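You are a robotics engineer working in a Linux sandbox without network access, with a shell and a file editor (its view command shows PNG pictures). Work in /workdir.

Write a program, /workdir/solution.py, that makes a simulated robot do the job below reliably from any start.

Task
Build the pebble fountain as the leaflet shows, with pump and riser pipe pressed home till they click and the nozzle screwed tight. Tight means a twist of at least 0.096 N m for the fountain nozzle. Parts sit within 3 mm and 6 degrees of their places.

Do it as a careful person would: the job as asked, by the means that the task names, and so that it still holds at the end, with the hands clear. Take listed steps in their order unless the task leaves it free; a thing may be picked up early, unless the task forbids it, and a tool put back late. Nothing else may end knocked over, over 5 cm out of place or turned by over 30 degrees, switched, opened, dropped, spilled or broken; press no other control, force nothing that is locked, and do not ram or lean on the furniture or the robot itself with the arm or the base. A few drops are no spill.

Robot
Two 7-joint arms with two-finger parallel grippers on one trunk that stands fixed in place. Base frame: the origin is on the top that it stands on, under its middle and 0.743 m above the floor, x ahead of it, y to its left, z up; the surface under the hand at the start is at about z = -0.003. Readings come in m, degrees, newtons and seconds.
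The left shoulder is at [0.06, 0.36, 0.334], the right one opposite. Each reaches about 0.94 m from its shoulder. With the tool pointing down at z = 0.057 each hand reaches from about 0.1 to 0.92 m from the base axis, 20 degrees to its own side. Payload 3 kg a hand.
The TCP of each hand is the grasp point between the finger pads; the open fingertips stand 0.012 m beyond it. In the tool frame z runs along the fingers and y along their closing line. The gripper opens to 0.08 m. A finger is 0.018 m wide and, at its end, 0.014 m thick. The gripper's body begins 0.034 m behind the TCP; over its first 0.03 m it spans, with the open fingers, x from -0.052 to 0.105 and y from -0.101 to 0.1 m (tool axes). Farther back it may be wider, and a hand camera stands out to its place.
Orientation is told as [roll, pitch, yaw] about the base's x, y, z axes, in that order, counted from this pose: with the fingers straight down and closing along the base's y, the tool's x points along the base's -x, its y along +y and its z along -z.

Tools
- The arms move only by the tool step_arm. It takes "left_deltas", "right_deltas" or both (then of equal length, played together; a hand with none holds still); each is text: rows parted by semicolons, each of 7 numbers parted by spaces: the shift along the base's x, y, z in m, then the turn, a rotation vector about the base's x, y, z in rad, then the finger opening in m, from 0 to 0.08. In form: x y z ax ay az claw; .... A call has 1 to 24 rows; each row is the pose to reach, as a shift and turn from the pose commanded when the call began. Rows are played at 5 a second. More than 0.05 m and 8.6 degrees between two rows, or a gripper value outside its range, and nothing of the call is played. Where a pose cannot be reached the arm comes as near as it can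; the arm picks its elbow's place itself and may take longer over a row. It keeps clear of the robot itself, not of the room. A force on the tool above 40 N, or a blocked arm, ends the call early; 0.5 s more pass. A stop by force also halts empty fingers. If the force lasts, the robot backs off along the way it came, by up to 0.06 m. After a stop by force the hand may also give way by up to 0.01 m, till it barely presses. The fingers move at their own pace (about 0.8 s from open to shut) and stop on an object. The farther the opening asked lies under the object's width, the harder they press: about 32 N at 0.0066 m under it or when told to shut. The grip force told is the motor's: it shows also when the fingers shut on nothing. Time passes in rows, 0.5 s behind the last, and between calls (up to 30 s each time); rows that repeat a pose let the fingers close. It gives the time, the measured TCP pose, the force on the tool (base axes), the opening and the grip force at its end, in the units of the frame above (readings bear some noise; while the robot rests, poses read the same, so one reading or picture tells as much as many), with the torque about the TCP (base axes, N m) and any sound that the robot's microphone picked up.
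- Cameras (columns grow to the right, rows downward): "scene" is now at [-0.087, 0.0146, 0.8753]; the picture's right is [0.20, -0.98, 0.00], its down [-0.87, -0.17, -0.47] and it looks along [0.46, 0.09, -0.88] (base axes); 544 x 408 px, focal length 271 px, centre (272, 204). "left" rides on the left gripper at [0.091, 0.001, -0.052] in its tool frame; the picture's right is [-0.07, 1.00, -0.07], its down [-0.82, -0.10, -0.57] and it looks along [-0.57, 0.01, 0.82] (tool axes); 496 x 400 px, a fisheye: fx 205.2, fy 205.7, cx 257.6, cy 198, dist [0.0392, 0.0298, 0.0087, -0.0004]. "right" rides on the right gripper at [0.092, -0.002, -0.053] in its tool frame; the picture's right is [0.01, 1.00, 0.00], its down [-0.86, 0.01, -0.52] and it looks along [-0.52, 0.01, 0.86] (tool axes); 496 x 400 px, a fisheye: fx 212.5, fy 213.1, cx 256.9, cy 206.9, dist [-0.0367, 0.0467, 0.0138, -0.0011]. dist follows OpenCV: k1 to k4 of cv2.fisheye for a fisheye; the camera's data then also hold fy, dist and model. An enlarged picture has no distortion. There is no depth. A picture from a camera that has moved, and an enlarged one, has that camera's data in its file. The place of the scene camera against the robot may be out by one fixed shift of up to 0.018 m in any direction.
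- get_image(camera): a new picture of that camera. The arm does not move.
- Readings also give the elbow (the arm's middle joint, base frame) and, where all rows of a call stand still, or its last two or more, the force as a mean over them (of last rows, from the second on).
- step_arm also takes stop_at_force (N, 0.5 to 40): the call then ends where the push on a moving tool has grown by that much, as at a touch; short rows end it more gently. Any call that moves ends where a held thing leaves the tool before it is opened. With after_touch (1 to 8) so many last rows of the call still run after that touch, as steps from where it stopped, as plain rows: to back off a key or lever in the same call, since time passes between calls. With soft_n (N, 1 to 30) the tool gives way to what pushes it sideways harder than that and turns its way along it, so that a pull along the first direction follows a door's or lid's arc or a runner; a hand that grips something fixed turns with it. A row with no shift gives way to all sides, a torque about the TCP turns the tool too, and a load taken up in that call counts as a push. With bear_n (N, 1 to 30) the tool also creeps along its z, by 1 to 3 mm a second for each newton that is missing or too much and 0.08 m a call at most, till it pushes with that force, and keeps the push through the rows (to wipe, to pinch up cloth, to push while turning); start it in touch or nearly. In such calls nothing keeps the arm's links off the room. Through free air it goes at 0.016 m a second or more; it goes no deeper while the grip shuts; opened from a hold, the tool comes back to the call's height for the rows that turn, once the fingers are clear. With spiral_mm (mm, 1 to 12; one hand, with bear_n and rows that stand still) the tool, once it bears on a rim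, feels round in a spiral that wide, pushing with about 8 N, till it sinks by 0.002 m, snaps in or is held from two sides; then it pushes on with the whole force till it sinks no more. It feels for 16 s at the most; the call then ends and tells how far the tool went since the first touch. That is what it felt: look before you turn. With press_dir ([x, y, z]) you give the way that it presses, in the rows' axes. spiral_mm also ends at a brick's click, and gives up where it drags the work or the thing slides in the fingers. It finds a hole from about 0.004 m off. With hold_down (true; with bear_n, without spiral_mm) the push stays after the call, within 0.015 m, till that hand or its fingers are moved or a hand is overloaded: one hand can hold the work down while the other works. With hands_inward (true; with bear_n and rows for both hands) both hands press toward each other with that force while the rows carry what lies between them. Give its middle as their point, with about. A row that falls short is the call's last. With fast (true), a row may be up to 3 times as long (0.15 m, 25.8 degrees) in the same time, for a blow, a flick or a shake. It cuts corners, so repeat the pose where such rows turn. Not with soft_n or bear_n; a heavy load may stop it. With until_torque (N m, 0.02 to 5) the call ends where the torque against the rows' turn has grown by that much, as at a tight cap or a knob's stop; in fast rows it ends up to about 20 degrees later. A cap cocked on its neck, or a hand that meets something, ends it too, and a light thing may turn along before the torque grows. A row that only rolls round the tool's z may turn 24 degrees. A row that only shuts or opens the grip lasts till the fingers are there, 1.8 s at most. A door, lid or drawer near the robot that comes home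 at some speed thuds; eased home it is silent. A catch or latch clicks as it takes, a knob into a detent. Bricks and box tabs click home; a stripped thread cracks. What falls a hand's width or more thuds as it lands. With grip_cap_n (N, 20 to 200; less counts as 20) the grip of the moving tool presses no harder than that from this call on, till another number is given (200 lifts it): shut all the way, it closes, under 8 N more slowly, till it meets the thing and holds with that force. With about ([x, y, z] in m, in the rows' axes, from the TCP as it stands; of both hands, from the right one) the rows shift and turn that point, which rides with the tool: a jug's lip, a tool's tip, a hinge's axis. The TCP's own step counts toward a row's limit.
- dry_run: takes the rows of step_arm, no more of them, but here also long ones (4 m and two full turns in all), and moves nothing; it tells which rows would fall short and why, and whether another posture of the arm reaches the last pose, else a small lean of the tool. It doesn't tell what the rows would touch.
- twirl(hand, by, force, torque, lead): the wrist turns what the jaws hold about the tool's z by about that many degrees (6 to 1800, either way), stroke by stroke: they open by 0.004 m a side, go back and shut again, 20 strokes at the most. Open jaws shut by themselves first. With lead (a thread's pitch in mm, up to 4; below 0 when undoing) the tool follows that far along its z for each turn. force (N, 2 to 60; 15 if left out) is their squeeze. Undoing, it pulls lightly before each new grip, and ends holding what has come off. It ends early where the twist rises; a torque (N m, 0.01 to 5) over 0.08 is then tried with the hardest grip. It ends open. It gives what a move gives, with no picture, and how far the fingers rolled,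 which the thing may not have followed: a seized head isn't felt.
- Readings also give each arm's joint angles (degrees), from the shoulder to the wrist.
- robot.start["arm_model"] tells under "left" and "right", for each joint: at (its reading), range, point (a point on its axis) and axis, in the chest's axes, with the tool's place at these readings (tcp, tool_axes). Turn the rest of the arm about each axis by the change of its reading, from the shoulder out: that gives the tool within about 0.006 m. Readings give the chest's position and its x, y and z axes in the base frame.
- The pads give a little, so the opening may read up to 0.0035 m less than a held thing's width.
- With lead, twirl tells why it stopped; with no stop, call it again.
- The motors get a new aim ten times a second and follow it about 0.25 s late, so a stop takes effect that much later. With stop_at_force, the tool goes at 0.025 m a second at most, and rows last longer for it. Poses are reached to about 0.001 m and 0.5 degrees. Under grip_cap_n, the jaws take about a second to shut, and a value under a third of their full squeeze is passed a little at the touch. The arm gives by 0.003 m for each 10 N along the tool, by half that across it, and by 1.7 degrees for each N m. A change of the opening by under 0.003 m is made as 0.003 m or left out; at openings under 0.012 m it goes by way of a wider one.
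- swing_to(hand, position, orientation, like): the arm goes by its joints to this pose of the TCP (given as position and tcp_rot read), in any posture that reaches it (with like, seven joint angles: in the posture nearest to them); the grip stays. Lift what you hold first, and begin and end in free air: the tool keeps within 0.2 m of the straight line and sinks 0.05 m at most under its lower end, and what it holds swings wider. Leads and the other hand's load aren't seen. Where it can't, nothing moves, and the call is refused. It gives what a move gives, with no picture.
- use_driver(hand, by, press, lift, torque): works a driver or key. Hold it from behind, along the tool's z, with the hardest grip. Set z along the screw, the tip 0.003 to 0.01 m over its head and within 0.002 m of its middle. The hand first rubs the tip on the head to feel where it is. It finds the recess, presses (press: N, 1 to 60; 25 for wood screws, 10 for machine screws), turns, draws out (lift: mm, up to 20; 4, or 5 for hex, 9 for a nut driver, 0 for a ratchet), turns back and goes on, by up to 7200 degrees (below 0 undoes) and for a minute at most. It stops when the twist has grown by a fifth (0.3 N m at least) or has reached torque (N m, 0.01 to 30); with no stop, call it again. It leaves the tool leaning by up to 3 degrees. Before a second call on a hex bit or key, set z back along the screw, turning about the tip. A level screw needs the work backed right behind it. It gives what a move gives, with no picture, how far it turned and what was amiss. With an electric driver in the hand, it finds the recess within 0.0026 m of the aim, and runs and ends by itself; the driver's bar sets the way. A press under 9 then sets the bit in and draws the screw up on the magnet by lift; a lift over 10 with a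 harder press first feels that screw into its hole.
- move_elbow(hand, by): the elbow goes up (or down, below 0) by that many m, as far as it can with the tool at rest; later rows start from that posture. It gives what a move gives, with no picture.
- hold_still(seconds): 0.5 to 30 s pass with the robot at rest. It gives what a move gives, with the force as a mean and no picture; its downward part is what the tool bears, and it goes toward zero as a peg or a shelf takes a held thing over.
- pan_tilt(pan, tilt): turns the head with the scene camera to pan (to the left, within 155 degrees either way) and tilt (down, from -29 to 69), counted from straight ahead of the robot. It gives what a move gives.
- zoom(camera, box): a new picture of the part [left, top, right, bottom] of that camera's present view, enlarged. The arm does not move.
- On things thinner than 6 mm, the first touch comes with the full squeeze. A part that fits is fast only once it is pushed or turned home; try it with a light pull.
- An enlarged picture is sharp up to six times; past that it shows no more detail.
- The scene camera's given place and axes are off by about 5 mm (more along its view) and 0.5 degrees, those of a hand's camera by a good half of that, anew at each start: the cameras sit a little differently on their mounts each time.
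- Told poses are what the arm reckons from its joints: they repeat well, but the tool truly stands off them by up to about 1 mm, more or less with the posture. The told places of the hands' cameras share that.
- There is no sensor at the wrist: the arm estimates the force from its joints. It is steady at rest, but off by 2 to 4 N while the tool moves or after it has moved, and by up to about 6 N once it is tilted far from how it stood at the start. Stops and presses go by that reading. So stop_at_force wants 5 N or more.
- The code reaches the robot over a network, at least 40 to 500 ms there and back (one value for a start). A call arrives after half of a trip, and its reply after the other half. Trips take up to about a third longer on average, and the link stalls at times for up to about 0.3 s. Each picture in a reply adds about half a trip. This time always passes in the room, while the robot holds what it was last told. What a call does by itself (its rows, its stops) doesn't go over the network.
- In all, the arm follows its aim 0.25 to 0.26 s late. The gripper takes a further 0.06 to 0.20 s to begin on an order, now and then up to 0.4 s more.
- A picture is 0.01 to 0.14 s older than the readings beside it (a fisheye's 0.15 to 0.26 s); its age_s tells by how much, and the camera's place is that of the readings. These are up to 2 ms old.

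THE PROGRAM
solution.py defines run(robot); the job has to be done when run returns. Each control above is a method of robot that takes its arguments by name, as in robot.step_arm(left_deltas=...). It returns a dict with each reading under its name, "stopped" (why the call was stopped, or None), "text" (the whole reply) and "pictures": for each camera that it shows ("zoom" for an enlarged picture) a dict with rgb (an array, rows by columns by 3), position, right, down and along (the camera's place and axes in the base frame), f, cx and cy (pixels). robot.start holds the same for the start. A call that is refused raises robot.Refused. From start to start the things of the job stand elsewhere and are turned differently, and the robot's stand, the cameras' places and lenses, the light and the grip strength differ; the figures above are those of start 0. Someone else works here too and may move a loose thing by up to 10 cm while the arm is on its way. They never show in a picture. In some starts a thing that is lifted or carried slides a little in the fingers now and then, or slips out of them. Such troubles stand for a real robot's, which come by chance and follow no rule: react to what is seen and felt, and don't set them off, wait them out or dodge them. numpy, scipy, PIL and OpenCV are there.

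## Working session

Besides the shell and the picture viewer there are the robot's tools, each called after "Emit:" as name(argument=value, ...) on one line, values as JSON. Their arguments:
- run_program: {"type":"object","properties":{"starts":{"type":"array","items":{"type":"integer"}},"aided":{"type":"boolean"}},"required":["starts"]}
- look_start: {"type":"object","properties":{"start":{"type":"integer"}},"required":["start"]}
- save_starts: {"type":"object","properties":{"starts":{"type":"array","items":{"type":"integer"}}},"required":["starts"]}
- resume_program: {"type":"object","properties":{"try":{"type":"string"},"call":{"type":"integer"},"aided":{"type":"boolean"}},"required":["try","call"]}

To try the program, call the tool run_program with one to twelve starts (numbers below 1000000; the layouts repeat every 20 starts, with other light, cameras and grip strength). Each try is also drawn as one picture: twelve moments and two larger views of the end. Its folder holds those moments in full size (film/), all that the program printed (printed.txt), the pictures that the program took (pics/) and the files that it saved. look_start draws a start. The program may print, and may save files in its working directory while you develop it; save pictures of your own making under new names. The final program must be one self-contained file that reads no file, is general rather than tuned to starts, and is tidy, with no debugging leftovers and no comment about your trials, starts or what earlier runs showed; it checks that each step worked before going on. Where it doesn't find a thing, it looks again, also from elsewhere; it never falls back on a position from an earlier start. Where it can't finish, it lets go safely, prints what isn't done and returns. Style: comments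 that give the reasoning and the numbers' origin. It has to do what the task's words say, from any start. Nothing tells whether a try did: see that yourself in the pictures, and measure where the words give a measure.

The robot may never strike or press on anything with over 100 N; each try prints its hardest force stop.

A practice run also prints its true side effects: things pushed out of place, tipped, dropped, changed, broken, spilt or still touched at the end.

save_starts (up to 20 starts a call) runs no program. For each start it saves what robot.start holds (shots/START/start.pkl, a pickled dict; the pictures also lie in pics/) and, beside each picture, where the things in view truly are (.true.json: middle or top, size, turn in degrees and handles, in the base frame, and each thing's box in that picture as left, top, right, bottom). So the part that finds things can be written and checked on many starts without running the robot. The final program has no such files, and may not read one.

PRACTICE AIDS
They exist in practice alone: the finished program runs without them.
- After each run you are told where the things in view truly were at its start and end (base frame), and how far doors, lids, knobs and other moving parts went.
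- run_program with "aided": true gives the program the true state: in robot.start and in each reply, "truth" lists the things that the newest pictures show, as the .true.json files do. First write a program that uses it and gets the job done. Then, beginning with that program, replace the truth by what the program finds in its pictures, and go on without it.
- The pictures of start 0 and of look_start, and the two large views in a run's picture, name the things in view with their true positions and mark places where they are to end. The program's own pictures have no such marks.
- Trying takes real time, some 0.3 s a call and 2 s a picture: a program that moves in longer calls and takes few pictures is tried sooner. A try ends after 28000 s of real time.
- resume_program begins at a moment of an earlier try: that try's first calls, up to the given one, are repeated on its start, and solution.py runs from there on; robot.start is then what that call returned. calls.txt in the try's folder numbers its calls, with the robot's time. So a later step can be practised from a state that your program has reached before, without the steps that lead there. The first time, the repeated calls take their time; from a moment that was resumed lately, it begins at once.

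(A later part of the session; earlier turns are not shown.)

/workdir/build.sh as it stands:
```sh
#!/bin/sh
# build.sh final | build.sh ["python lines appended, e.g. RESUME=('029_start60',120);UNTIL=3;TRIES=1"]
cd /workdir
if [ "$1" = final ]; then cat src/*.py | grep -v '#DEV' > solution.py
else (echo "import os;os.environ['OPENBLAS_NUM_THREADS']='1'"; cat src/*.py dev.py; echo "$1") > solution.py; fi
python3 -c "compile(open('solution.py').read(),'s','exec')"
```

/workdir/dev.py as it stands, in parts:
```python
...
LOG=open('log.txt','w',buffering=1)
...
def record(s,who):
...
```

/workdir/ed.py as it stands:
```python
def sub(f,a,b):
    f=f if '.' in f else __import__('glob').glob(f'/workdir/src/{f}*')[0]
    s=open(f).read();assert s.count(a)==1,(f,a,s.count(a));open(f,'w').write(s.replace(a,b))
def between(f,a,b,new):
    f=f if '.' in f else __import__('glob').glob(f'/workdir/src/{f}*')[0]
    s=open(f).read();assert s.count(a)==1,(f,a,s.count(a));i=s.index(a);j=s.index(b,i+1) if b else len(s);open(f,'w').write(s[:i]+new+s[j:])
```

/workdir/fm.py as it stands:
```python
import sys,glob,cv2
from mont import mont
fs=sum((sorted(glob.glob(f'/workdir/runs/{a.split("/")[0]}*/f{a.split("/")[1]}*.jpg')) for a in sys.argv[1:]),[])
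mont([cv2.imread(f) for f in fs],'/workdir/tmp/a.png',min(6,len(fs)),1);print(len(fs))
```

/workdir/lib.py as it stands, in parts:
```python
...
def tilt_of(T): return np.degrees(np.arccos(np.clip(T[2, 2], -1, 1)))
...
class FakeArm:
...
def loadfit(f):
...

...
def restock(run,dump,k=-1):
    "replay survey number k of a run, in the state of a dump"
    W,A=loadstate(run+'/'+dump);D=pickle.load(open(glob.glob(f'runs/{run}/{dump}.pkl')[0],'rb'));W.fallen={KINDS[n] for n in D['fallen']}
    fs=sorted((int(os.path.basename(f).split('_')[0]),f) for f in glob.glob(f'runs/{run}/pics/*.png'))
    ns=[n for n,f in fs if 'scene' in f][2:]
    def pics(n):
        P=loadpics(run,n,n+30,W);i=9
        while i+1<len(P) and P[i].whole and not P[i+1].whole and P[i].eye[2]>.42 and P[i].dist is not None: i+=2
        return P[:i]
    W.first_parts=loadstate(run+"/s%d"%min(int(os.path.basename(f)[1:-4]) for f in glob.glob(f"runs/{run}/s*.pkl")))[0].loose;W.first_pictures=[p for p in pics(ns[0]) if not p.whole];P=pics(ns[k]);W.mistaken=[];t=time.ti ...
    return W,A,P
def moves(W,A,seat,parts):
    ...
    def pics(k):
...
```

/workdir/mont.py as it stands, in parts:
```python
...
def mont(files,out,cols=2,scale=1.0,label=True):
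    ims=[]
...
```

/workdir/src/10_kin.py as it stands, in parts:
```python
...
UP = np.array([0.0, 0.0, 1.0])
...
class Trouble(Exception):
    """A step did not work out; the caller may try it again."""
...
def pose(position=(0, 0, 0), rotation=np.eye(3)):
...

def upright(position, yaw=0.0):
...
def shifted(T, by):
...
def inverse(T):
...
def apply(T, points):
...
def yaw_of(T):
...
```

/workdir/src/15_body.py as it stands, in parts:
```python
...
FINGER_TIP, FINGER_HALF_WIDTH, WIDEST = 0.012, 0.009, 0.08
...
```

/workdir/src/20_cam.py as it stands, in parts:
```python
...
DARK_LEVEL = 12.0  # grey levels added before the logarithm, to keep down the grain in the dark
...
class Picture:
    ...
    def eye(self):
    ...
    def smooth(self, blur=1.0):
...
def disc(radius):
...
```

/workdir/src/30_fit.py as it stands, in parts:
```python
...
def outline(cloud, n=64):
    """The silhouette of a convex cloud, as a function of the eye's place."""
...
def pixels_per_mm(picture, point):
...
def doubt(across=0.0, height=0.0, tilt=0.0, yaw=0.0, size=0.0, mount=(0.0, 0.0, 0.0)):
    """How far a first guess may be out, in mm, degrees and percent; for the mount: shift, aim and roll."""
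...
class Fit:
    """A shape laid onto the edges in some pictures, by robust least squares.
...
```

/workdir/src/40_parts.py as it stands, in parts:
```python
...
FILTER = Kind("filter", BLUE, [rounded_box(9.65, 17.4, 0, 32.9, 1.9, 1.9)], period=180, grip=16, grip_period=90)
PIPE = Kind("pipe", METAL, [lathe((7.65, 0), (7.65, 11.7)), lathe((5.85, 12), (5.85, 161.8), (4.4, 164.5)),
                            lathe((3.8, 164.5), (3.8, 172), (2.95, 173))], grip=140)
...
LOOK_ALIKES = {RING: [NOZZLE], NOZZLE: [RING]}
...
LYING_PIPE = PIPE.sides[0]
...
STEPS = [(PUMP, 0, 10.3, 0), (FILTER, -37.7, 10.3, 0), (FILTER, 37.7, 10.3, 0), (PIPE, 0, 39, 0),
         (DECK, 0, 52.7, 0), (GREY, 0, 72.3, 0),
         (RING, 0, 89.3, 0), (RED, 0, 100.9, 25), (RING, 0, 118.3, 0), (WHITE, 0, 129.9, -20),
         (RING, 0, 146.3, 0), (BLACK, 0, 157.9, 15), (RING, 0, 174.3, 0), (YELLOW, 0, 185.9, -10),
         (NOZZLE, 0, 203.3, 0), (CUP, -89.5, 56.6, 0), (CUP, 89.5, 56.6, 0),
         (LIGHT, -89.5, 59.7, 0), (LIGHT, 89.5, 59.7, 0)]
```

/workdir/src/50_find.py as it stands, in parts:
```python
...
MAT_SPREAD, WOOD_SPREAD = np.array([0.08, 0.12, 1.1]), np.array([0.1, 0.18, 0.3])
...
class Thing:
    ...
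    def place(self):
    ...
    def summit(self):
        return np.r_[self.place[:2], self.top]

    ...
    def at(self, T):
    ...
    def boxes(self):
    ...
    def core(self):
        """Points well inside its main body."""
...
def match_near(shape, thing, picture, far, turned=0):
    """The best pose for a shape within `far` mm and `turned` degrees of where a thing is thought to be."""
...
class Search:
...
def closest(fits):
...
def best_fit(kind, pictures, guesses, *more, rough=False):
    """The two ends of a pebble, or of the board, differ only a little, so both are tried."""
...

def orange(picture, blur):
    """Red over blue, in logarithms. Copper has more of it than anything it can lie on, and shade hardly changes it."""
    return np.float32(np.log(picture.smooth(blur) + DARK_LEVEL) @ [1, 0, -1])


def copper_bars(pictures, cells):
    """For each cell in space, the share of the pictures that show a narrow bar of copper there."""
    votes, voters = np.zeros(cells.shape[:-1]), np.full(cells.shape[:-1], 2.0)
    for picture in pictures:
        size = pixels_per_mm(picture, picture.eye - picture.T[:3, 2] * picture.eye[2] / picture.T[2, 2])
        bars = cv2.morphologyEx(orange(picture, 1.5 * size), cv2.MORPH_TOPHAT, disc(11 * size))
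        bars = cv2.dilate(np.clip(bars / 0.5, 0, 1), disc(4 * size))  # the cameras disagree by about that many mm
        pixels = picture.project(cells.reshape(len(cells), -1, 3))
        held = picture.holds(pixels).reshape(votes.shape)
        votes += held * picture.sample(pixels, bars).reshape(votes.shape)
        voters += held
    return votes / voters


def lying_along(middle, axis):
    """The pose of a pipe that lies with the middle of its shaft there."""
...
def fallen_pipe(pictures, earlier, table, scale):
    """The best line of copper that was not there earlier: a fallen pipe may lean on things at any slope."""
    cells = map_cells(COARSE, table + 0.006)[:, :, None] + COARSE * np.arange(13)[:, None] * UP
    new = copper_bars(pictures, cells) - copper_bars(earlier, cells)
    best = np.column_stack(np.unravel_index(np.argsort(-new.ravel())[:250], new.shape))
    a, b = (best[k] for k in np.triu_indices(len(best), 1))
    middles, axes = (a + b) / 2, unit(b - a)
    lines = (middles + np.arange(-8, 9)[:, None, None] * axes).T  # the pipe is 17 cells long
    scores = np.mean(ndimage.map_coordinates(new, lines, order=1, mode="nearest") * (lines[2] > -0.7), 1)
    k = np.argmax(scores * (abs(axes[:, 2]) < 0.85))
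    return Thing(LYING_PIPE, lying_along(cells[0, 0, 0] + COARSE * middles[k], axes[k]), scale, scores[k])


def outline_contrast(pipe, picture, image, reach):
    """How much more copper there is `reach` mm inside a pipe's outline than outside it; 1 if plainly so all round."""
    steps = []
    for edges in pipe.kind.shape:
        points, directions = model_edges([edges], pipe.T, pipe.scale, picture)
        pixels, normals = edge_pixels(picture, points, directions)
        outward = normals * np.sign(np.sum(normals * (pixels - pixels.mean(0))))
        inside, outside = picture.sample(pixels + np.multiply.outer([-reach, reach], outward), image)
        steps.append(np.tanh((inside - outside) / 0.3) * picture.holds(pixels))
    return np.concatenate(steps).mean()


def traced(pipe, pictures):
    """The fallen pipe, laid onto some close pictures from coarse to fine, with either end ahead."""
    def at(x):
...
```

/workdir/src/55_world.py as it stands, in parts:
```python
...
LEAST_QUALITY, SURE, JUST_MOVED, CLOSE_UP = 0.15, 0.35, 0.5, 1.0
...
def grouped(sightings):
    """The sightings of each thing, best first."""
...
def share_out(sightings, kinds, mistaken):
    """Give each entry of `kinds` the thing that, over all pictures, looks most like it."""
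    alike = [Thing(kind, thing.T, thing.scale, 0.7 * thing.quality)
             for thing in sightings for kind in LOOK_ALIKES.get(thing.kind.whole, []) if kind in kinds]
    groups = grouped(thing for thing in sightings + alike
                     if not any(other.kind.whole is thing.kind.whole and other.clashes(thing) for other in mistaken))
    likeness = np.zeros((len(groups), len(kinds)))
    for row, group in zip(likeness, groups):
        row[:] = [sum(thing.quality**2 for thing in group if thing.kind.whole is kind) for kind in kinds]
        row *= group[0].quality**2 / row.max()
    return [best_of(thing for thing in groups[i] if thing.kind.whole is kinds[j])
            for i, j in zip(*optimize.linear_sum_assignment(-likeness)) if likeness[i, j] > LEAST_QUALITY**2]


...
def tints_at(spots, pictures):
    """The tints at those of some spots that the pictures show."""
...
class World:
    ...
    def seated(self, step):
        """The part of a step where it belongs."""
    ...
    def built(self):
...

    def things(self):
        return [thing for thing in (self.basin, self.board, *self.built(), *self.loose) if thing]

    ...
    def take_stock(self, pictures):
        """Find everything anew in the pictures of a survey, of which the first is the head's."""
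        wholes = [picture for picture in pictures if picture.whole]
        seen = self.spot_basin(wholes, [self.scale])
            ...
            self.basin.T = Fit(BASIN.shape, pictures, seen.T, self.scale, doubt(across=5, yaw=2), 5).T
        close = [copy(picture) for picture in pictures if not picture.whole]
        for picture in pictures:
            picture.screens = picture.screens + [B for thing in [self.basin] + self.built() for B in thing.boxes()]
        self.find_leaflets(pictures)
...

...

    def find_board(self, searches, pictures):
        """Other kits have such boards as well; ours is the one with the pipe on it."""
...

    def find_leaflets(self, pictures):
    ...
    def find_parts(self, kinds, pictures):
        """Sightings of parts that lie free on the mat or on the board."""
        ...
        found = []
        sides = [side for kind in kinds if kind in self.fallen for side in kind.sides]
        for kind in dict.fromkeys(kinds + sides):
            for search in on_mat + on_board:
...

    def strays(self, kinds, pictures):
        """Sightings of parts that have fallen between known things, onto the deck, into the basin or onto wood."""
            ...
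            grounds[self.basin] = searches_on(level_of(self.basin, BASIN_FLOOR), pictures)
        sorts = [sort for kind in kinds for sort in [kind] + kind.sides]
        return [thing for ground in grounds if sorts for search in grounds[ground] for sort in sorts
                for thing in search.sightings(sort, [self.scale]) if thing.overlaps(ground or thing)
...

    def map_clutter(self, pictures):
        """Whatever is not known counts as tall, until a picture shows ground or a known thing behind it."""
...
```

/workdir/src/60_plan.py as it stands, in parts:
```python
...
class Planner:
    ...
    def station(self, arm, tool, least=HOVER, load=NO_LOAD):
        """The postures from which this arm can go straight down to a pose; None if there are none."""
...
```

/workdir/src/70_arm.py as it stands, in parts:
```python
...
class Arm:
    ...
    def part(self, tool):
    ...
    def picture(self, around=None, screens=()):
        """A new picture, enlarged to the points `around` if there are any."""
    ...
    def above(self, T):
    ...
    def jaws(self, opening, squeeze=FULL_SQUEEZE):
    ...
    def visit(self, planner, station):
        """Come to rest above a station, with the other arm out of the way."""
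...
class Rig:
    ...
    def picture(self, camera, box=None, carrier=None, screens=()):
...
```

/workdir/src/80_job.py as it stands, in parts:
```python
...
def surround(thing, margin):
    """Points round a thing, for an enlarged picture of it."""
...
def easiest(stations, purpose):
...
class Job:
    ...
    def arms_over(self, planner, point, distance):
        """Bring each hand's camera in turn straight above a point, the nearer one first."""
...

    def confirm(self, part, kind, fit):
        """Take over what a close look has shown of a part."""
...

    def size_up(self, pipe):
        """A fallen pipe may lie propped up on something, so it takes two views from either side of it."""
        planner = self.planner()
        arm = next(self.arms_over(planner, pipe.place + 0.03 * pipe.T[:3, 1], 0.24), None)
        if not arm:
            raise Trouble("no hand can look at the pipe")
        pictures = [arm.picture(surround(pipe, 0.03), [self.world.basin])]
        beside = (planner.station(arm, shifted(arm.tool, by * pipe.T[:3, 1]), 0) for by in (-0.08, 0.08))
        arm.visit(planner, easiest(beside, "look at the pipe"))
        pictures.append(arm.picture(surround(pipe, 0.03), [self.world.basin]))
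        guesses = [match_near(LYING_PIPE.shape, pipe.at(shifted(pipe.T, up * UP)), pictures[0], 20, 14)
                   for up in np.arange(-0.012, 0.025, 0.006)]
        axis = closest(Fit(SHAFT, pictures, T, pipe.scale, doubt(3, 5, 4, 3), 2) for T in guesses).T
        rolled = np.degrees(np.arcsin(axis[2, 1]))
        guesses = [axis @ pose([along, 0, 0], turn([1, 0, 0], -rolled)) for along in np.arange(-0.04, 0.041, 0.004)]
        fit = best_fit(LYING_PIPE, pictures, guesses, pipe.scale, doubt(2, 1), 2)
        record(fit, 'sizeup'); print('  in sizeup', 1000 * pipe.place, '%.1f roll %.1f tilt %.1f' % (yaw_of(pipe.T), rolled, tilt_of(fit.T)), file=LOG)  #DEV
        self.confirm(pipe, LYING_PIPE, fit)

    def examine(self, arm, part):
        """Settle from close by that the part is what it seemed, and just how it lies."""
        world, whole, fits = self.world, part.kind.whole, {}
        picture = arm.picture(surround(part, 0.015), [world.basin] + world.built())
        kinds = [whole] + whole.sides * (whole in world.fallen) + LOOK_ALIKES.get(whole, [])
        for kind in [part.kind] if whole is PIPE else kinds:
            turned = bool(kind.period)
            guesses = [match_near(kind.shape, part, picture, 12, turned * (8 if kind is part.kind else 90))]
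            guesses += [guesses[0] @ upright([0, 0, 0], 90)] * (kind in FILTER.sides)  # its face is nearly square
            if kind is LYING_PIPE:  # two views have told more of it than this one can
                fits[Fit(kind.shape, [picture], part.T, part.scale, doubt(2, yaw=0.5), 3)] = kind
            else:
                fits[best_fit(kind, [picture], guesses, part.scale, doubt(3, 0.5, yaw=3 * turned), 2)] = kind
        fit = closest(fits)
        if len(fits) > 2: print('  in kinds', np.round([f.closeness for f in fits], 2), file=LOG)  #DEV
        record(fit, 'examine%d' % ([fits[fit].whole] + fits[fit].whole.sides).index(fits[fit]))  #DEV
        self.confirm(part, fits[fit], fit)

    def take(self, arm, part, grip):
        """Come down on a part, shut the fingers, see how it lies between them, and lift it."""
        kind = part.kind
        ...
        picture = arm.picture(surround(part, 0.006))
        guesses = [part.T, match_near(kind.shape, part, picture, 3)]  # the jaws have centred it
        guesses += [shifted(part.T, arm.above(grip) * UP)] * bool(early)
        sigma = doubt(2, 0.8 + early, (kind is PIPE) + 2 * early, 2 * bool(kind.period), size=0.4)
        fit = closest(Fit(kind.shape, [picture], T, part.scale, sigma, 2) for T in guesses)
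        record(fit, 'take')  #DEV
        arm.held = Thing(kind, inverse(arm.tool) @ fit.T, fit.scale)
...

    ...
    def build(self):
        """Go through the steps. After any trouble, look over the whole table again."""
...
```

View /workdir/tmp/a.png

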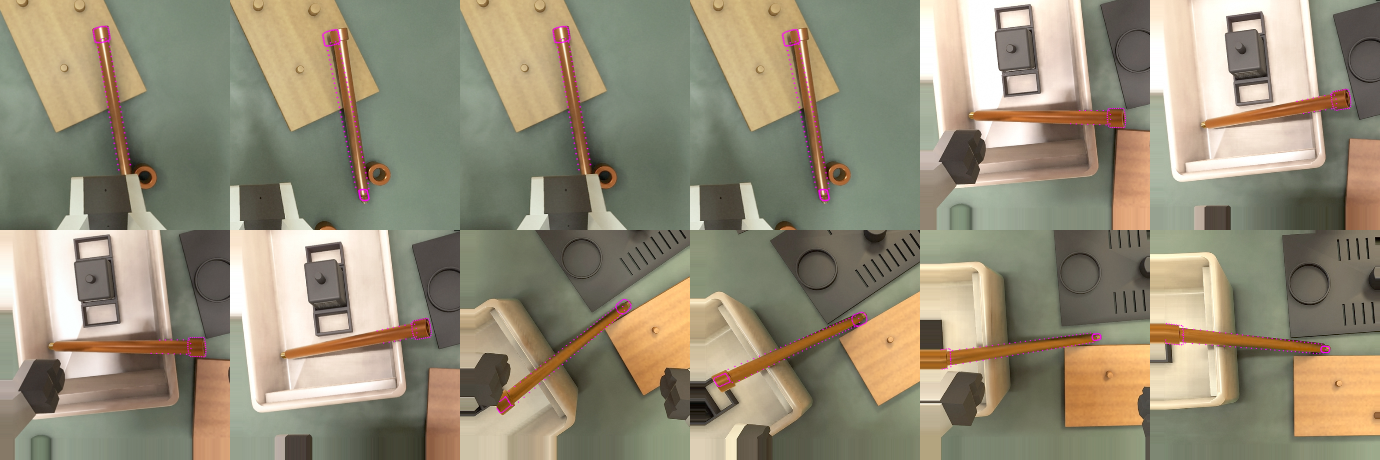

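```bash
cd /workdir && cat > tmp/e.py <<'EOF'
exec(open('ed.py').read())
between('50','    guesses = [np.r_[1000 * pipe.boxes()',None,'''    start = np.r_[1000 * pipe.boxes()[0][:3, 3], 80 * pipe.T[:3, 0]]
    guesses = [start + np.r_[up * UP, slope * UP] for up in (-8, 4, 16) for slope in (-6, 6)]
    for reach in (5, 2.5, 1.2):
        sizes = [reach * pixels_per_mm(picture, pipe.place) for picture in pictures]
        views = [(picture, orange(picture, 0.7 * size), size) for picture, size in zip(pictures, sizes)]
        found = [optimize.minimize(misfit, x, (views,), "Nelder-Mead", tol=0.2,
                                   options=dict(initial_simplex=x + 2 * reach * np.eye(7, 6))) for x in guesses]
        best = min(found, key=lambda result: result.fun)
        guesses = [best.x, best.x * [1, 1, 1, -1, -1, -1]]
    print('  in traced', np.round([-best.fun for best in found], 2), best.x[:3], '%.1f tilt %.1f' % (yaw_of(at(best.x).T), tilt_of(at(best.x).T)), file=LOG)  #DEV
    return Thing(pipe.kind, at(best.x).T, pipe.scale, -best.fun)
''')
EOF
./py tmp/e.py; timeout 500 ./py tmp/v.py | grep traced
```

```text
  in traced [0.5  0.42] [526.9   45.35   0.82] -84.7 tilt 3.7
  in traced [0.49 0.51] [523.05  73.08  14.92] -83.7 tilt 5.3
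  in traced [0.5  0.42] [526.9   45.35   0.82] -84.7 tilt 3.7
  in traced [0.5  0.37] [526.81  45.44   1.01] -84.7 tilt 3.8
  in traced [0.85 0.68] [295.05 133.45  38.59] -86.0 tilt 22.9
  in traced [0.84 0.68] [295.09 133.34  39.36] -86.0 tilt 23.4
  in traced [0.84 0.61] [295.09 133.25  39.  ] -86.0 tilt 23.3
  in traced [0.84 0.67] [295.09 133.05  39.32] -85.9 tilt 23.7
  in traced [0.82 0.67] [323.27 291.07  43.06] 97.9 tilt 30.4
  in traced [0.82 0.67] [323.31 291.04  42.97] 97.9 tilt 30.6
  in traced [0.74 0.59] [323.06 291.21  42.88] 97.9 tilt 31.0
  in traced [0.73 0.59] [322.81 292.28  42.31] 98.2 tilt 32.3
```

```bash
cd /workdir && cat > tmp/v2.py <<'EOF'
exec(open('lib.py').read());LOG=sys.stdout
ims=[]
for f in ('052*123/f01_020','052*130/f01_016','051*125/f03_031','052*123/f01_021'):
    D,P=loadfit(glob.glob('runs/%s_*.pkl'%f)[0]);p=P[-1]
    L=np.log(p.smooth(1)+DARK_LEVEL)
    for w in ([1,0,-1],[2,-2,0]):
        ims.append(cv2.applyColorMap(np.uint8(np.clip(cv2.GaussianBlur(np.float32(L@w),(0,0),1.5)*120+40,0,255)),cv2.COLORMAP_TURBO))
mont(ims,'tmp/a.png',8,.36)
EOF
./py tmp/v2.py
```

```text
(no output)
```

View /workdir/tmp/a.png

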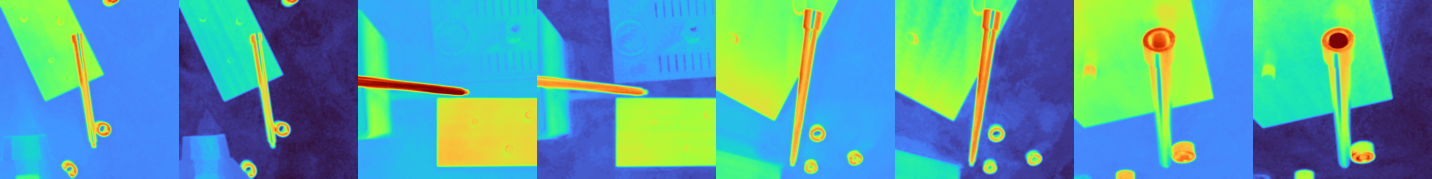

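```bash
cd /workdir && cat > tmp/e.py <<'EOF'
exec(open('ed.py').read())
between('50','def orange(','def copper_bars(','''def orange(picture, size, blur):
    """Copper is more orange than anything it can lie on, in light or shade; `size` is in px a mm, `blur` in mm."""
    image = np.float32(np.log(picture.smooth(0.7) + DARK_LEVEL) @ [1.5, -1, -0.5])
    without_highlights = cv2.morphologyEx(image, cv2.MORPH_CLOSE, disc(2.5 * size))
    return cv2.GaussianBlur(without_highlights, (0, 0), blur * size)


''')
sub('50','orange(picture, 1.5 * size)','orange(picture, size, 1.2)')
sub('50','''        sizes = [reach * pixels_per_mm(picture, pipe.place) for picture in pictures]
        views = [(picture, orange(picture, 0.7 * size), size) for picture, size in zip(pictures, sizes)]
''','''        sizes = [pixels_per_mm(picture, pipe.place) for picture in pictures]
        views = [(picture, orange(picture, size, 0.7 * reach), size * reach) for picture, size in zip(pictures, sizes)]
''')
sub('50','`reach` mm inside','`reach` px inside')
EOF
./py tmp/e.py; timeout 500 ./py tmp/v.py | grep traced; grep -n "def disc" -A3 src/20_cam.py
```

```text
  in traced [0.67 0.5 ] [527.04  41.18  10.05] -83.8 tilt 5.3
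  in traced [0.67 0.5 ] [526.96  41.19  10.47] -83.9 tilt 5.3
  in traced [0.67 0.5 ] [527.04  41.18  10.05] -83.8 tilt 5.3
  in traced [0.67 0.5 ] [527.04  41.09  10.17] -83.9 tilt 5.3
  in traced [0.86 0.71] [295.07 133.5   39.11] -85.8 tilt 24.0
  in traced [0.86 0.71] [295.06 133.41  39.21] -85.8 tilt 23.9
  in traced [0.85 0.63] [295.07 133.24  39.3 ] -85.8 tilt 24.0
  in traced [0.85 0.64] [295.08 133.21  39.22] -85.7 tilt 24.1
  in traced [0.81 0.68] [323.04 291.26  43.34] 98.2 tilt 30.6
  in traced [0.81 0.68] [322.99 291.38  43.44] 98.2 tilt 30.3
  in traced [0.61 0.72] [322.88 291.37  43.14] 98.2 tilt 31.0
  in traced [0.61 0.72] [322.8  291.33  43.16] 98.1 tilt 30.4
101:def disc(radius):
102-    steps = np.arange(-int(radius + 0.5), int(radius + 0.5) + 1)
103-    return np.uint8(np.hypot(*np.meshgrid(steps, steps)) <= radius + 0.5)
```

```bash
cd /workdir && cat > tmp/e.py <<'EOF'
exec(open('ed.py').read())
between('80','    def confirm(self, part, kind, fit):','    def take(self, arm, part, grip):','''    def size_up(self, pipe):
        """How a fallen pipe lies takes two views to tell, one from either side of it."""
        planner, across = self.planner(), pipe.T[:3, 1]
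        for arm in self.arms_over(planner, pipe.place + 0.04 * across, 0.28):
            arm.jaws(WIDEST)
            pictures = [arm.picture(surround(pipe, 0.03))]
            beside = (planner.station(arm, shifted(arm.tool, by * across), 0) for by in (-0.09, 0.09))
            arm.visit(planner, easiest(beside, "look at the pipe"))
            pictures.append(arm.picture(surround(pipe, 0.03)))
            seen = traced(pipe, pictures)
            record(Fit(pipe.kind.shape, pictures, seen.T, seen.scale, doubt()), 'sizeup')  #DEV
            if seen.quality > 0.5:  # the pipe gives 0.65 or more
                pipe.T, pipe.quality = seen.T, CLOSE_UP
                return
        raise Trouble("the pipe is not where it seemed to be")

    def examine(self, arm, part):
        """Settle from close by that the part is what it seemed, and just how it lies."""
        world, whole, fits = self.world, part.kind.whole, {}
        picture = arm.picture(surround(part, 0.015), [world.basin] + world.built())
        if part.kind is LYING_PIPE:  # this one view can only tell that it is still there
            print('  in still %.2f' % outline_contrast(part, *copper_view(picture, part, 3)), file=LOG); record(Fit(part.kind.shape, [picture], part.T, part.scale, doubt()), 'still')  #DEV
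            if outline_contrast(part, *copper_view(picture, part, 3)) < 0.2:
                raise Trouble("the pipe is no longer where it was")
            return
        for kind in world.sorts([whole]) + LOOK_ALIKES.get(whole, []):
            turned = bool(kind.period)
            guesses = [match_near(kind.shape, part, picture, 12, turned * (8 if kind is part.kind else 90))]
            guesses += [guesses[0] @ upright([0, 0, 0], 90)] * (kind in FILTER.sides)  # its face is nearly square
            fits[best_fit(kind, [picture], guesses, part.scale, doubt(3, 0.5, yaw=3 * turned), 2)] = kind
        fit = closest(fits)
        if len(fits) > 2: print('  in kinds', np.round([f.closeness for f in fits], 2), file=LOG)  #DEV
        record(fit, 'examine%d' % ([fits[fit].whole] + fits[fit].whole.sides).index(fits[fit]))  #DEV
        if fit.support < 0.4 or fits[fit].whole is not whole:
            world.mistaken.append(part)
            raise Trouble(f"the {whole.name} is not where it seemed to be")
        part.kind, part.T, part.quality = fits[fit], pose([*fit.T[:2, 3], part.place[2]], fit.T[:3, :3]), CLOSE_UP

''')
between('80','''        guesses = [part.T, match_near(kind.shape, part, picture, 3)]''','''        fit = closest(Fit(kind.shape, [picture], T, part.scale, sigma, 2) for T in guesses)
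        record(fit, 'take')''','''        if kind is LYING_PIPE:  # the jaws have centred the part
            middle, axis = (arm.tool @ np.diag([1, 0, 1, 1]) @ inverse(arm.tool) @ part.boxes()[0])[:3, [3, 0]].T
            guesses, sigma = [lying_along(middle, axis)], doubt(1.5, 0.8, yaw=1)
        else:
            guesses = [part.T, match_near(kind.shape, part, picture, 3)]
            guesses += [shifted(part.T, arm.above(grip) * UP)] * bool(early)
            sigma = doubt(2, 0.8 + early, (kind is PIPE) + 2 * early, 2 * bool(kind.period), size=0.4)
''')
between('50','def outline_contrast(','''    steps = []
    for edges in pipe''','''def copper_view(picture, pipe, reach):
    """What `outline_contrast` needs of a picture, to compare it `reach` mm inside and outside the pipe's outline."""
    size = pixels_per_mm(picture, pipe.place)
    return picture, orange(picture, size, 0.7 * reach), size * reach


def outline_contrast(pipe, picture, image, reach):
    """How much more copper there is inside a pipe's outline than outside it; 1 if that is plain all round."""
''')
between('50','        sizes = [pixels_per_mm(picture, pipe.place) for','        found = [optimize.minimize','''        views = [copper_view(picture, pipe, reach) for picture in pictures]
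''')
sub('50','''copper_bars(pictures, cells) - copper_bars(earlier, cells)''','''copper_bars(pictures, cells) - 0.6 * copper_bars(earlier, cells)''')
sub('50','''The best line of copper that was not there earlier: a fallen pipe may lean on things at any slope.''','''The best line of copper, above all one that was not there earlier: the pipe may lean on things at any slope.''')
sub('55','''    def things(self):''','''    def sorts(self, kinds):
        """The ways in which parts of these kinds may stand or lie on level ground; a fallen pipe is sought apart."""
        sides = [side for kind in kinds if kind in self.fallen and kind is not PIPE for side in kind.sides]
        return list(dict.fromkeys([*kinds, *sides]))

    def things(self):''')
sub('55','''        sides = [side for kind in kinds if kind in self.fallen for side in kind.sides]
        for kind in dict.fromkeys(kinds + sides):''','''        for kind in self.sorts(kinds):''')
sub('55','''        sorts = [sort for kind in kinds for sort in [kind] + kind.sides]
''','''        sorts = self.sorts(kinds)
''')
between('55','''        close = [copy(picture) for picture in pictures if not picture.whole]
        for picture in pictures:''','''    def find_board(''','''        unscreened = list(map(copy, pictures))
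        close = [picture for picture in unscreened if not picture.whole]
        for picture in pictures:
            picture.screens = picture.screens + [B for thing in [self.basin] + self.built() for B in thing.boxes()]
        self.find_leaflets(pictures)
        kinds = [step[0] for step in STEPS[self.done:]]
        found = self.weighed(self.find_parts(kinds, pictures), close)
        lying = []
        if PIPE in kinds and PIPE in self.fallen:
            pipe = fallen_pipe(pictures, self.first_pictures, self.table, self.scale)
            print('  in rod %.2f' % pipe.quality, pipe.place, [round(t.quality, 2) for t in found if t.kind is PIPE and t.quality > .2], file=LOG)  #DEV
            standing = [thing.quality for thing in share_out(found, kinds, self.mistaken) if thing.kind is PIPE]
            if pipe.quality > max(standing + [LEAST_QUALITY]):
                lying.append(pipe)
                kinds.remove(PIPE)
        if sum(thing.quality > SURE for thing in share_out(found, kinds, self.mistaken)) < len(kinds):
            found += self.weighed(self.strays([kind for kind in kinds if kind in self.fallen], close), close)
        self.loose = lying + share_out(found, kinds, self.mistaken)
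        if not self.first_pictures:
            self.first_pictures, self.first_parts = unscreened, list(map(copy, self.loose))
        self.map_clutter(wholes)

    def weighed(self, sightings, pictures):
        """What was not counted to the kit at first is less likely ours if it lay there then, or lies far off."""
        earlier = [picture for picture in self.first_pictures if not picture.whole]
        for thing in sightings:
            if self.first_parts and thing.quality > LEAST_QUALITY and not any(map(thing.clashes, self.first_parts)):
                then, now = (tints_at(thing.core(), some) for some in (earlier, pictures))
                old = len(then) and len(now) and np.linalg.norm((now.mean(0) - then.mean(0)) / WOOD_SPREAD) < 1
                if old or all(np.linalg.norm(thing.place - part.place) > 0.25 for part in self.first_parts):
                    thing.quality *= 0.6
        return sightings

''')
sub('lib.py',"W.first_pictures=[p for p in pics(ns[0]) if not p.whole]","W.first_pictures=pics(ns[0])")
EOF
./py tmp/e.py; cat > tmp/v.py <<'EOF'
exec(open('lib.py').read());LOG=sys.stdout
for run,d,k in (('052*123','t131',1),('052*123','t216',3),('052*124','t146',1),('052*130','t133',1),('051*125','t276',2),('051*125','t730',7)):
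    W,A,P=restock(run,d,k);p=[t for t in W.loose if t.kind.whole is PIPE]
    print(run,[(t.kind.tipped,t.place,round(t.quality,2)) for t in p],moves(W,A,W.seated(STEPS[3]),p)[0])
EOF
timeout 560 ./py tmp/v.py | cut -c1-200
```

```text
  in rod 0.26 [ 0.78 -0.4   0.08] [np.float64(0.22), np.float64(0.57), np.float64(0.42)]
stock 32s 17 pics
052*123 [(False, array([0.43, 0.25, 0.01]), np.float64(0.57))] l0:3
  in rod 0.54 [ 0.53  0.04 -0.  ] []src/55_world.py:35: RuntimeWarning: divide by zero encountered in scalar divide
  row *= group[0].quality**2 / row.max()
src/55_world.py:35: RuntimeWarning: invalid value encountered in multiply
  row *= group[0].quality**2 / row.max()
Traceback (most recent call last):
  File "/workdir/tmp/v.py", line 3, in <module>
    W,A,P=restock(run,d,k);p=[t for t in W.loose if t.kind.whole is PIPE]
          ~~~~~~~^^^^^^^^^
  File "<string>", line 98, in restock
  File "src/55_world.py", line 203, in take_stock
    if sum(thing.quality > SURE for thing in share_out(found, kinds, self.mistaken)) < len(kinds):
                                             ~~~~~~~~~^^^^^^^^^^^^^^^^^^^^^^^^^^^^^
  File "src/55_world.py", line 37, in share_out
    for i, j in zip(*optimize.linear_sum_assignment(-likeness)) if likeness[i, j] > LEAST_QUALITY**2]
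                     ~~~~~~~~~~~~~~~~~~~~~~~~~~~~~~^^^^^^^^^^^
ValueError: matrix contains invalid numeric entries
```

```bash
cd /workdir && cat > tmp/e.py <<'EOF'
exec(open('ed.py').read())
sub('55','''             for thing in sightings for kind in LOOK_ALIKES.get(thing.kind.whole, []) if kind in kinds]
    groups = grouped(thing for thing in sightings + alike
                     if not any(''','''             for thing in sightings for kind in LOOK_ALIKES.get(thing.kind.whole, [])]
    groups = grouped(thing for thing in sightings + alike if thing.kind.whole in kinds
                     and not any(''')
sub('55',"[round(t.quality, 2) for t in found if t.kind is PIPE and t.quality > .2]","np.array([t.quality for t in found if t.kind is PIPE and t.quality > .2])")
sub('tmp/v.py',"('052*123','t131',1),","")
EOF
./py tmp/e.py; timeout 560 ./py tmp/v.py | cut -c1-200
```

```text
  in rod 0.54 [ 0.53  0.04 -0.  ] []
stock 32s 17 pics
052*123 [(True, array([ 0.53,  0.04, -0.  ]), np.float64(0.54))] Dl0:34>Lr10:16>r15:9
  in rod 0.69 [0.29 0.14 0.03] [0.22]
stock 29s 17 pics
052*124 [(True, array([0.29, 0.14, 0.03]), np.float64(0.69))] Ll30:14>l0:8
  in rod 0.60 [0.33 0.28 0.04] [0.21 0.34 0.2 ]
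stock 28s 17 pics
052*130 [(True, array([0.33, 0.28, 0.04]), np.float64(0.6))] Lr24:17>l15:7
  in rod 0.47 [0.5  0.26 0.  ] []
stock 29s 17 pics
051*125 [(True, array([0.5 , 0.26, 0.  ]), np.float64(0.47))] l19:5
  in rod 0.61 [ 0.5   0.01 -0.01] [0.23 0.22 0.2 ]
stock 32s 19 pics
051*125 [(True, array([ 0.5 ,  0.01, -0.01]), np.float64(0.61))] Dl0:35>Lr0:15>r0:8
```

```bash
cd /workdir && cat > tmp/e.py <<'EOF'
exec(open('ed.py').read())
sub('50','''        return np.r_[self.place[:2], self.top]''','''        return apply(self.T, self.kind.height * self.scale / 1000 * UP)''')
EOF
./py tmp/e.py; ./build.sh "STEPS[1:3]=[];DROPS=[1];UNTIL=2;PFAR=1"
```

```text
(no output)
```

Emit:
run_program(starts=[125,123,124,130])

```text
start 125: the program ran to its end; ended at 316 s after 191 calls; force stops 0; side effects: none; picture: runs/053_start125/film.png
truly, at the start (base frame, m): fountain basin middle [0.384, 0.085, 0.021], turned -107.0 degrees; filter cartridge middle [0.139, 0.061, 0.007], turned -85.0 degrees; filter cartridge middle [0.12, -0.19, 0.007], turned 1.0 degrees; fountain deck middle [0.255, 0.391, 0.001], turned 174.0 degrees; candle cup middle [0.242, -0.352, -0.003], turned -154.0 degrees; tea light middle [0.536, 0.119, -0.001], turned -148.0 degrees; candle cup middle [0.16, -0.264, -0.003], turned 88.0 degrees; tea light middle [0.533, 0.009, -0.001], turned 153.0 degrees; grey pebble middle [0.364, -0.153, 0.0], turned 33.0 degrees; spacer ring middle [0.546, 0.524, -0.003], turned 134.0 degrees; red pebble middle [0.375, -0.267, 0.0], turned -174.0 degrees; spacer ring middle [0.531, 0.241, -0.003], turned -157.0 degrees; white pebble middle [0.195, -0.127, -0.001], turned -156.0 degrees; spacer ring middle [0.591, 0.202,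 -0.003], turned -141.0 degrees; black pebble middle [0.012, -0.107, -0.001], turned -34.0 degrees; spacer ring middle [0.527, 0.182, -0.003], turned -91.0 degrees
truly, at the end (base frame, m): fountain basin middle [0.384, 0.085, 0.021], turned -107.0 degrees; filter cartridge middle [0.139, 0.061, 0.007], turned -85.0 degrees; filter cartridge middle [0.12, -0.19, 0.007], turned 1.0 degrees; fountain deck middle [0.255, 0.391, 0.001], turned 174.0 degrees; candle cup middle [0.242, -0.352, -0.003], turned -154.0 degrees; tea light middle [0.536, 0.119, -0.001], turned -148.0 degrees; candle cup middle [0.16, -0.264, -0.003], turned 88.0 degrees; tea light middle [0.533, 0.009, -0.001], turned 153.0 degrees; grey pebble middle [0.364, -0.153, 0.0], turned 33.0 degrees; spacer ring middle [0.546, 0.524, -0.003], turned 134.0 degrees; red pebble middle [0.375, -0.267, 0.0], turned -174.0 degrees; spacer ring middle [0.531, 0.241, -0.003], turned -157.0 degrees; white pebble middle [0.195, -0.127, -0.001], turned -156.0 degrees; spacer ring middle [0.591, 0.202, -0.003], turned -141.0 degrees; black pebble middle [0.012, -0.107, -0.001], turned -34.0 degrees; spacer ring middle [0.527, 0.182, -0.003], turned -91.0 degrees
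dev drop pipe at [0.47 0.29 0.24]
steps 2 calls 191 real 327 cpu 84 MB 451

start 123: the program ran to its end; ended at 1054 s after 469 calls; force stops 0; side effects: none; picture: runs/053_start123/film.png
truly, at the start (base frame, m): fountain basin middle [0.393, -0.2, 0.028], turned -86.0 degrees; filter cartridge middle [0.157, 0.071, 0.013], turned -146.0 degrees; filter cartridge middle [0.213, 0.057, 0.013], turned 145.0 degrees; fountain deck middle [0.174, 0.204, 0.007], turned 13.0 degrees; candle cup middle [0.365, -0.537, 0.003], turned 70.0 degrees; tea light middle [0.518, -0.231, 0.005], turned -16.0 degrees; candle cup middle [0.296, -0.428, 0.003], turned -164.0 degrees; tea light middle [0.401, -0.364, 0.005], turned 141.0 degrees; grey pebble middle [0.515, -0.359, 0.006], turned -175.0 degrees; spacer ring middle [0.495, -0.072, 0.003], turned -129.0 degrees; red pebble middle [0.443, -0.511, 0.006], turned 117.0 degrees; spacer ring middle [0.581, 0.185, 0.003], turned -125.0 degrees; white pebble middle [0.259, -0.529, 0.005], turned -125.0 degrees; spacer ring middle [0.356, 0.037, 0.003], turned -64.0 degrees; black pebble middle [0.516, -0.666, 0.005], turned -163.0 degrees; spacer ring middle [0.549, -0.014, 0.003], turned 2.0 degrees
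truly, at the end (base frame, m): fountain basin middle [0.393, -0.199, 0.028], turned -86.0 degrees; filter cartridge middle [0.157, 0.071, 0.013], turned -146.0 degrees; filter cartridge middle [0.213, 0.057, 0.013], turned 145.0 degrees; fountain deck middle [0.174, 0.204, 0.007], turned 13.0 degrees; candle cup middle [0.365, -0.537, 0.003], turned 70.0 degrees; tea light middle [0.518, -0.231, 0.005], turned -16.0 degrees; candle cup middle [0.296, -0.428, 0.003], turned -164.0 degrees; tea light middle [0.401, -0.364, 0.005], turned 141.0 degrees; grey pebble middle [0.515, -0.359, 0.006], turned -175.0 degrees; spacer ring middle [0.495, -0.072, 0.003], turned -129.0 degrees; red pebble middle [0.443, -0.511, 0.006], turned 117.0 degrees; spacer ring middle [0.581, 0.185, 0.003], turned -125.0 degrees; white pebble middle [0.259, -0.529, 0.005], turned -125.0 degrees; spacer ring middle [0.356, 0.037, 0.003], turned -64.0 degrees; black pebble middle [0.516, -0.666, 0.005], turned -163.0 degrees; spacer ring middle [0.549, -0.014, 0.003], turned 2.0 degrees
dev drop pipe at [ 0.41 -0.06  0.26]
the pipe is not where it seemed to be
the pipe is not where it seemed to be
the pipe is not where it seemed to be
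the pipe is not where it seemed to be
the pipe is not where it seemed to be
the pipe is not where it seemed to be
the pipe is not where it seemed to be
Not done: pipe, deck, grey pebble, ring, red pebble, ring, white pebble, ring, black pebble, ring, yellow pebble, nozzle, cup, cup, tea light, tea light
steps 1 calls 469 real 876 cpu 304 MB 520

start 124: the program ran to its end; ended at 546 s after 328 calls; force stops 0; side effects: none; picture: runs/053_start124/film.png
truly, at the start (base frame, m): fountain basin middle [0.227, 0.113, 0.025], turned 5.0 degrees; filter cartridge middle [0.021, 0.199, 0.01], turned 131.0 degrees; filter cartridge middle [0.093, -0.111, 0.01], turned 179.0 degrees; fountain deck middle [0.21, 0.339, 0.004], turned -77.0 degrees; candle cup middle [0.46, -0.204, 0.0], turned -47.0 degrees; tea light middle [0.25, -0.037, 0.002], turned -12.0 degrees; candle cup middle [0.41, -0.281, 0.0], turned 4.0 degrees; tea light middle [0.43, 0.034, 0.002], turned -91.0 degrees; grey pebble middle [0.297, -0.156, 0.003], turned -87.0 degrees; red pebble middle [0.45, -0.113, 0.003], turned 151.0 degrees; white pebble middle [0.307, -0.273, 0.002], turned -51.0 degrees; spacer ring middle [0.459, 0.278, 0.0], turned -49.0 degrees; black pebble middle [0.122, -0.237, 0.002], turned 14.0 degrees; spacer ring middle [0.513, 0.427, 0.0], turned -62.0 degrees; yellow pebble middle [0.014, -0.155, 0.002], turned -79.0 degrees; fountain pump middle [0.182, -0.15, 0.013], turned 118.0 degrees
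truly, at the end (base frame, m): fountain basin middle [0.227, 0.113, 0.025], turned 5.0 degrees; filter cartridge middle [0.021, 0.199, 0.01], turned 131.0 degrees; filter cartridge middle [0.093, -0.111, 0.01], turned 179.0 degrees; fountain deck middle [0.21, 0.339, 0.004], turned -77.0 degrees; candle cup middle [0.46, -0.204, 0.0], turned -47.0 degrees; tea light middle [0.25, -0.037, 0.002], turned -12.0 degrees; candle cup middle [0.41, -0.281, 0.0], turned 4.0 degrees; tea light middle [0.43, 0.034, 0.002], turned -91.0 degrees; grey pebble middle [0.297, -0.156, 0.003], turned -87.0 degrees; spacer ring middle [0.317, 0.509, 0.0], turned 162.0 degrees; red pebble middle [0.45, -0.113, 0.003], turned 151.0 degrees; spacer ring middle [0.344, 0.433, 0.009], turned -46.0 degrees; white pebble middle [0.307, -0.273, 0.002], turned -51.0 degrees; spacer ring middle [0.459, 0.278, 0.0], turned -49.0 degrees; black pebble middle [0.122, -0.237, 0.002], turned 14.0 degrees; yellow pebble middle [0.014, -0.155, 0.002], turned -79.0 degrees
dev drop pipe at [0.32 0.31 0.25]
the pipe slipped out of the fingers
steps 2 calls 328 real 486 cpu 122 MB 514

start 130: the program ran to its end; ended at 891 s after 449 calls; force stops 0; side effects: none; picture: runs/053_start130/film.png
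truly, at the start (base frame, m): fountain basin middle [0.336, 0.132, 0.03], turned -81.0 degrees; filter cartridge middle [0.123, 0.173, 0.016], turned 19.0 degrees; filter cartridge middle [0.16, 0.128, 0.016], turned -107.0 degrees; fountain deck middle [0.225, 0.415, 0.009], turned 100.0 degrees; candle cup middle [0.215, 0.013, 0.006], turned 102.0 degrees; tea light middle [0.367, -0.055, 0.007], turned -116.0 degrees; candle cup middle [0.202, -0.366, 0.006], turned -124.0 degrees; tea light middle [0.42, -0.127, 0.007], turned -107.0 degrees; grey pebble middle [0.279, -0.126, 0.008], turned -67.0 degrees; spacer ring middle [0.522, 0.305, 0.005], turned -61.0 degrees; red pebble middle [0.521, -0.16, 0.008], turned 25.0 degrees; spacer ring middle [0.538, 0.466, 0.005], turned -64.0 degrees; white pebble middle [0.502, 0.106, 0.008], turned 152.0 degrees; spacer ring middle [0.526, 0.248, 0.005], turned -88.0 degrees; black pebble middle [0.369, -0.221, 0.008], turned 16.0 degrees; spacer ring middle [0.47, 0.268, 0.005], turned 87.0 degrees
truly, at the end (base frame, m): fountain basin middle [0.335, 0.132, 0.03], turned -81.0 degrees; filter cartridge middle [0.123, 0.173, 0.016], turned 19.0 degrees; filter cartridge middle [0.16, 0.128, 0.016], turned -107.0 degrees; fountain deck middle [0.225, 0.415, 0.009], turned 100.0 degrees; candle cup middle [0.215, 0.013, 0.006], turned 102.0 degrees; tea light middle [0.367, -0.055, 0.007], turned -116.0 degrees; candle cup middle [0.202, -0.366, 0.006], turned -124.0 degrees; tea light middle [0.42, -0.127, 0.007], turned -107.0 degrees; grey pebble middle [0.279, -0.126, 0.008], turned -67.0 degrees; spacer ring middle [0.522, 0.305, 0.005], turned -61.0 degrees; red pebble middle [0.521, -0.16, 0.008], turned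 25.0 degrees; spacer ring middle [0.538, 0.466, 0.005], turned -64.0 degrees; white pebble middle [0.502, 0.106, 0.008], turned 152.0 degrees; spacer ring middle [0.526, 0.248, 0.005], turned -88.0 degrees; black pebble middle [0.369, -0.221, 0.008], turned 16.0 degrees; spacer ring middle [0.47, 0.268, 0.005], turned 87.0 degrees
dev drop pipe at [0.34 0.2  0.26]
the pipe is not where it seemed to be
the pipe is not where it seemed to be
the pipe is not where it seemed to be
the pipe is not where it seemed to be
the pipe is not where it seemed to be
the pipe is not where it seemed to be
the pipe is not where it seemed to be
Not done: pipe, deck, grey pebble, ring, red pebble, ring, white pebble, ring, black pebble, ring, yellow pebble, nozzle, cup, cup, tea light, tea light
steps 1 calls 449 real 768 cpu 280 MB 516
```

```bash
cd /workdir && for s in 125 124 123 130; do echo "# $s"; awk '/dev drop/{p=1} p' runs/053_start$s/log.txt | grep -E "^  (in|hold)|^!!|_take" | sed 's/  */ /g' | cut -c1-118 | head -$((s==124?24:s==125?10:7)); done; ./py fm.py 053_start123/01_01[67] 053_start130/01_016
```

```text
# 125
!! dev drop pipe at [0.47 0.29 0.24]
 in rod 0.40 [0.5 0.31 0.08] [0.55 0.42 0.48]
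 fit 01_017_take pipe sup 0.79/0.65 mv [ 0.3 -0.3 -0.5 0. 0.3 -0.3] at [468.8 292. -0.6] 0.0 sc 0.963
 hold pipe: sup 0.85 clo 0.67 slid False 0.67 by [ 0.03 -0.43 -0.06] [-0.06 -0.11 0. ]
 in pipe: left 1.4 short 0.0 depth 9.7 off [-1.09 -0.72 -0.97] 0.00 err [0.29 0.23] [ 0.02 -0.02 -0. ]
# 124
!! dev drop pipe at [0.32 0.31 0.25]
 in rod 0.70 [ 0.24 0.3 -0.01] [0.23 0.21]
 in traced [0.87 0.68] [237.48 303.98 3.91] 179.3 tilt 0.7
 in plan 13.7 lay right lean 1 [ 0.24 0.3 -0. ] [ 0.52 0.14 -0.01] 2s
 in still 0.89
 fit 01_018_take pipe sup 0.37/0.20 mv [-1.2 -0.4 -2.9 0.3] at [236.2 304. -4.8] 179.3 sc 0.998
 in traced [0.88 0.68] [523.1 137.97 -1.92] 140.0 tilt 0.5
 in plan 8.0 fit left lean 0 [ 0.52 0.14 -0.01] [0.23 0.11 0.03] 0s
 in still 0.92
 fit 01_021_take pipe sup 0.71/0.49 mv [-1.8 1.3 -0.3 -0. ] at [521.3 139.2 -8. ] 140.4 sc 0.998
 hold pipe: sup 0.71 clo 0.51 slid False 0.57 by [ 0.76 -0.49 -0.06] [-0.18 -0.22 -0. ]
 in pipe: left 8.7 short 0.0 depth 10.0 off [ 0.67 -0.13 0.53] 0.00 err [ 0.46 -0.5 ] [0.08 0.09 0.3 ]
 hold pipe: sup 0.79 clo 0.57 slid True 0.57 by [16.1 -6.06 0.17] [-2.18 -5.97 -0.04]
 in pipe: left -1.4 short 0.0 depth 10.0 off [ 0.07 -0.05 0.39] -0.00 err [ 0.45 -0.16] [ 0.3 -0.04 0.07]
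!! the pipe slipped out of the fingers
 in rod 0.67 [0.29 0.14 0.04] [0.23 0.24]
 in traced [0.85 0.67] [288.07 141.09 51.87] 10.8 tilt 9.4
 in plan 6.7 fit right lean 6 [0.29 0.14 0.05] [0.23 0.11 0.03] 0s
 in still 0.89
 fit 01_030_take pipe sup 0.64/0.42 mv [ 2.6 -0.2 0.8 0.5] at [291.7 140.8 46.9] 11.2 sc 0.998
 hold pipe: sup 0.66 clo 0.45 slid False 0.48 by [-0.59 -0.83 0.19] [-0.21 0.24 0. ]
 in pipe: left 2.8 short 0.0 depth 10.0 off [-0.37 -0.38 -0.58] -0.00 err [0.21 0.07] [-0.06 0.05 0.06]
# 123
!! dev drop pipe at [ 0.41 -0.06 0.26]
 in rod 0.47 [ 0.37 -0.06 0.07] [0.32]
 in traced [0.49 0.47] [402.53 -67.79 97.05] -105.3 tilt 87.6
 in traced [0.14 0.15] [372.66 -78.05 155.4 ] 23.6 tilt 63.6
!! the pipe is not where it seemed to be
 in rod 0.48 [ 0.37 -0.06 0.07] [0.2 0.33]
 in traced [0.47 0.43] [403.96 -63.49 87.61] -119.0 tilt 88.0
# 130
!! dev drop pipe at [0.34 0.2 0.26]
 in rod 0.42 [0.35 0.2 0.08] [0.21 0.33]
 in traced [0.12 0.12] [354.4 215.99 111.04] -137.7 tilt 60.1
 in traced [0.11 0.11] [348.63 203.5 143.54] -141.9 tilt 58.5
!! the pipe is not where it seemed to be
 in rod 0.38 [0.34 0.2 0.09] []
 in traced [0.15 0.12] [343.54 205.54 129.37] 46.5 tilt 44.5
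3
```

View /workdir/tmp/a.png

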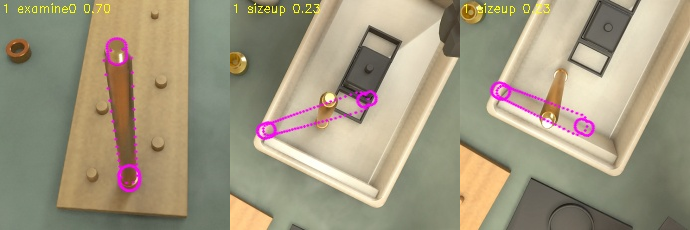

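```bash
cd /workdir && for f in runs/04[0-9]*/log.txt runs/05*/log.txt; do awk -v f=${f:5:12} '/^== step/{if(n)printf "%s%d%s ", substr(k,1,2), n, (g?"G("f")":""); k=$4;n=0;g=0} /push<press_home/&&/STOP|heard/{n++} /let_go<press_home/{g=1} END{if(n)printf "%s%d%s ", substr(k,1,2), n, (g?"G("f")":"")}' $f; done | tr ' ' '\n' | sort | uniq -c | tr '\n' ' '
```

```text
     11 pi1       1 pi1G(053_start124)      16 pi2       1 pi2G(051_start125)      10 pu1      32 pu2 
```

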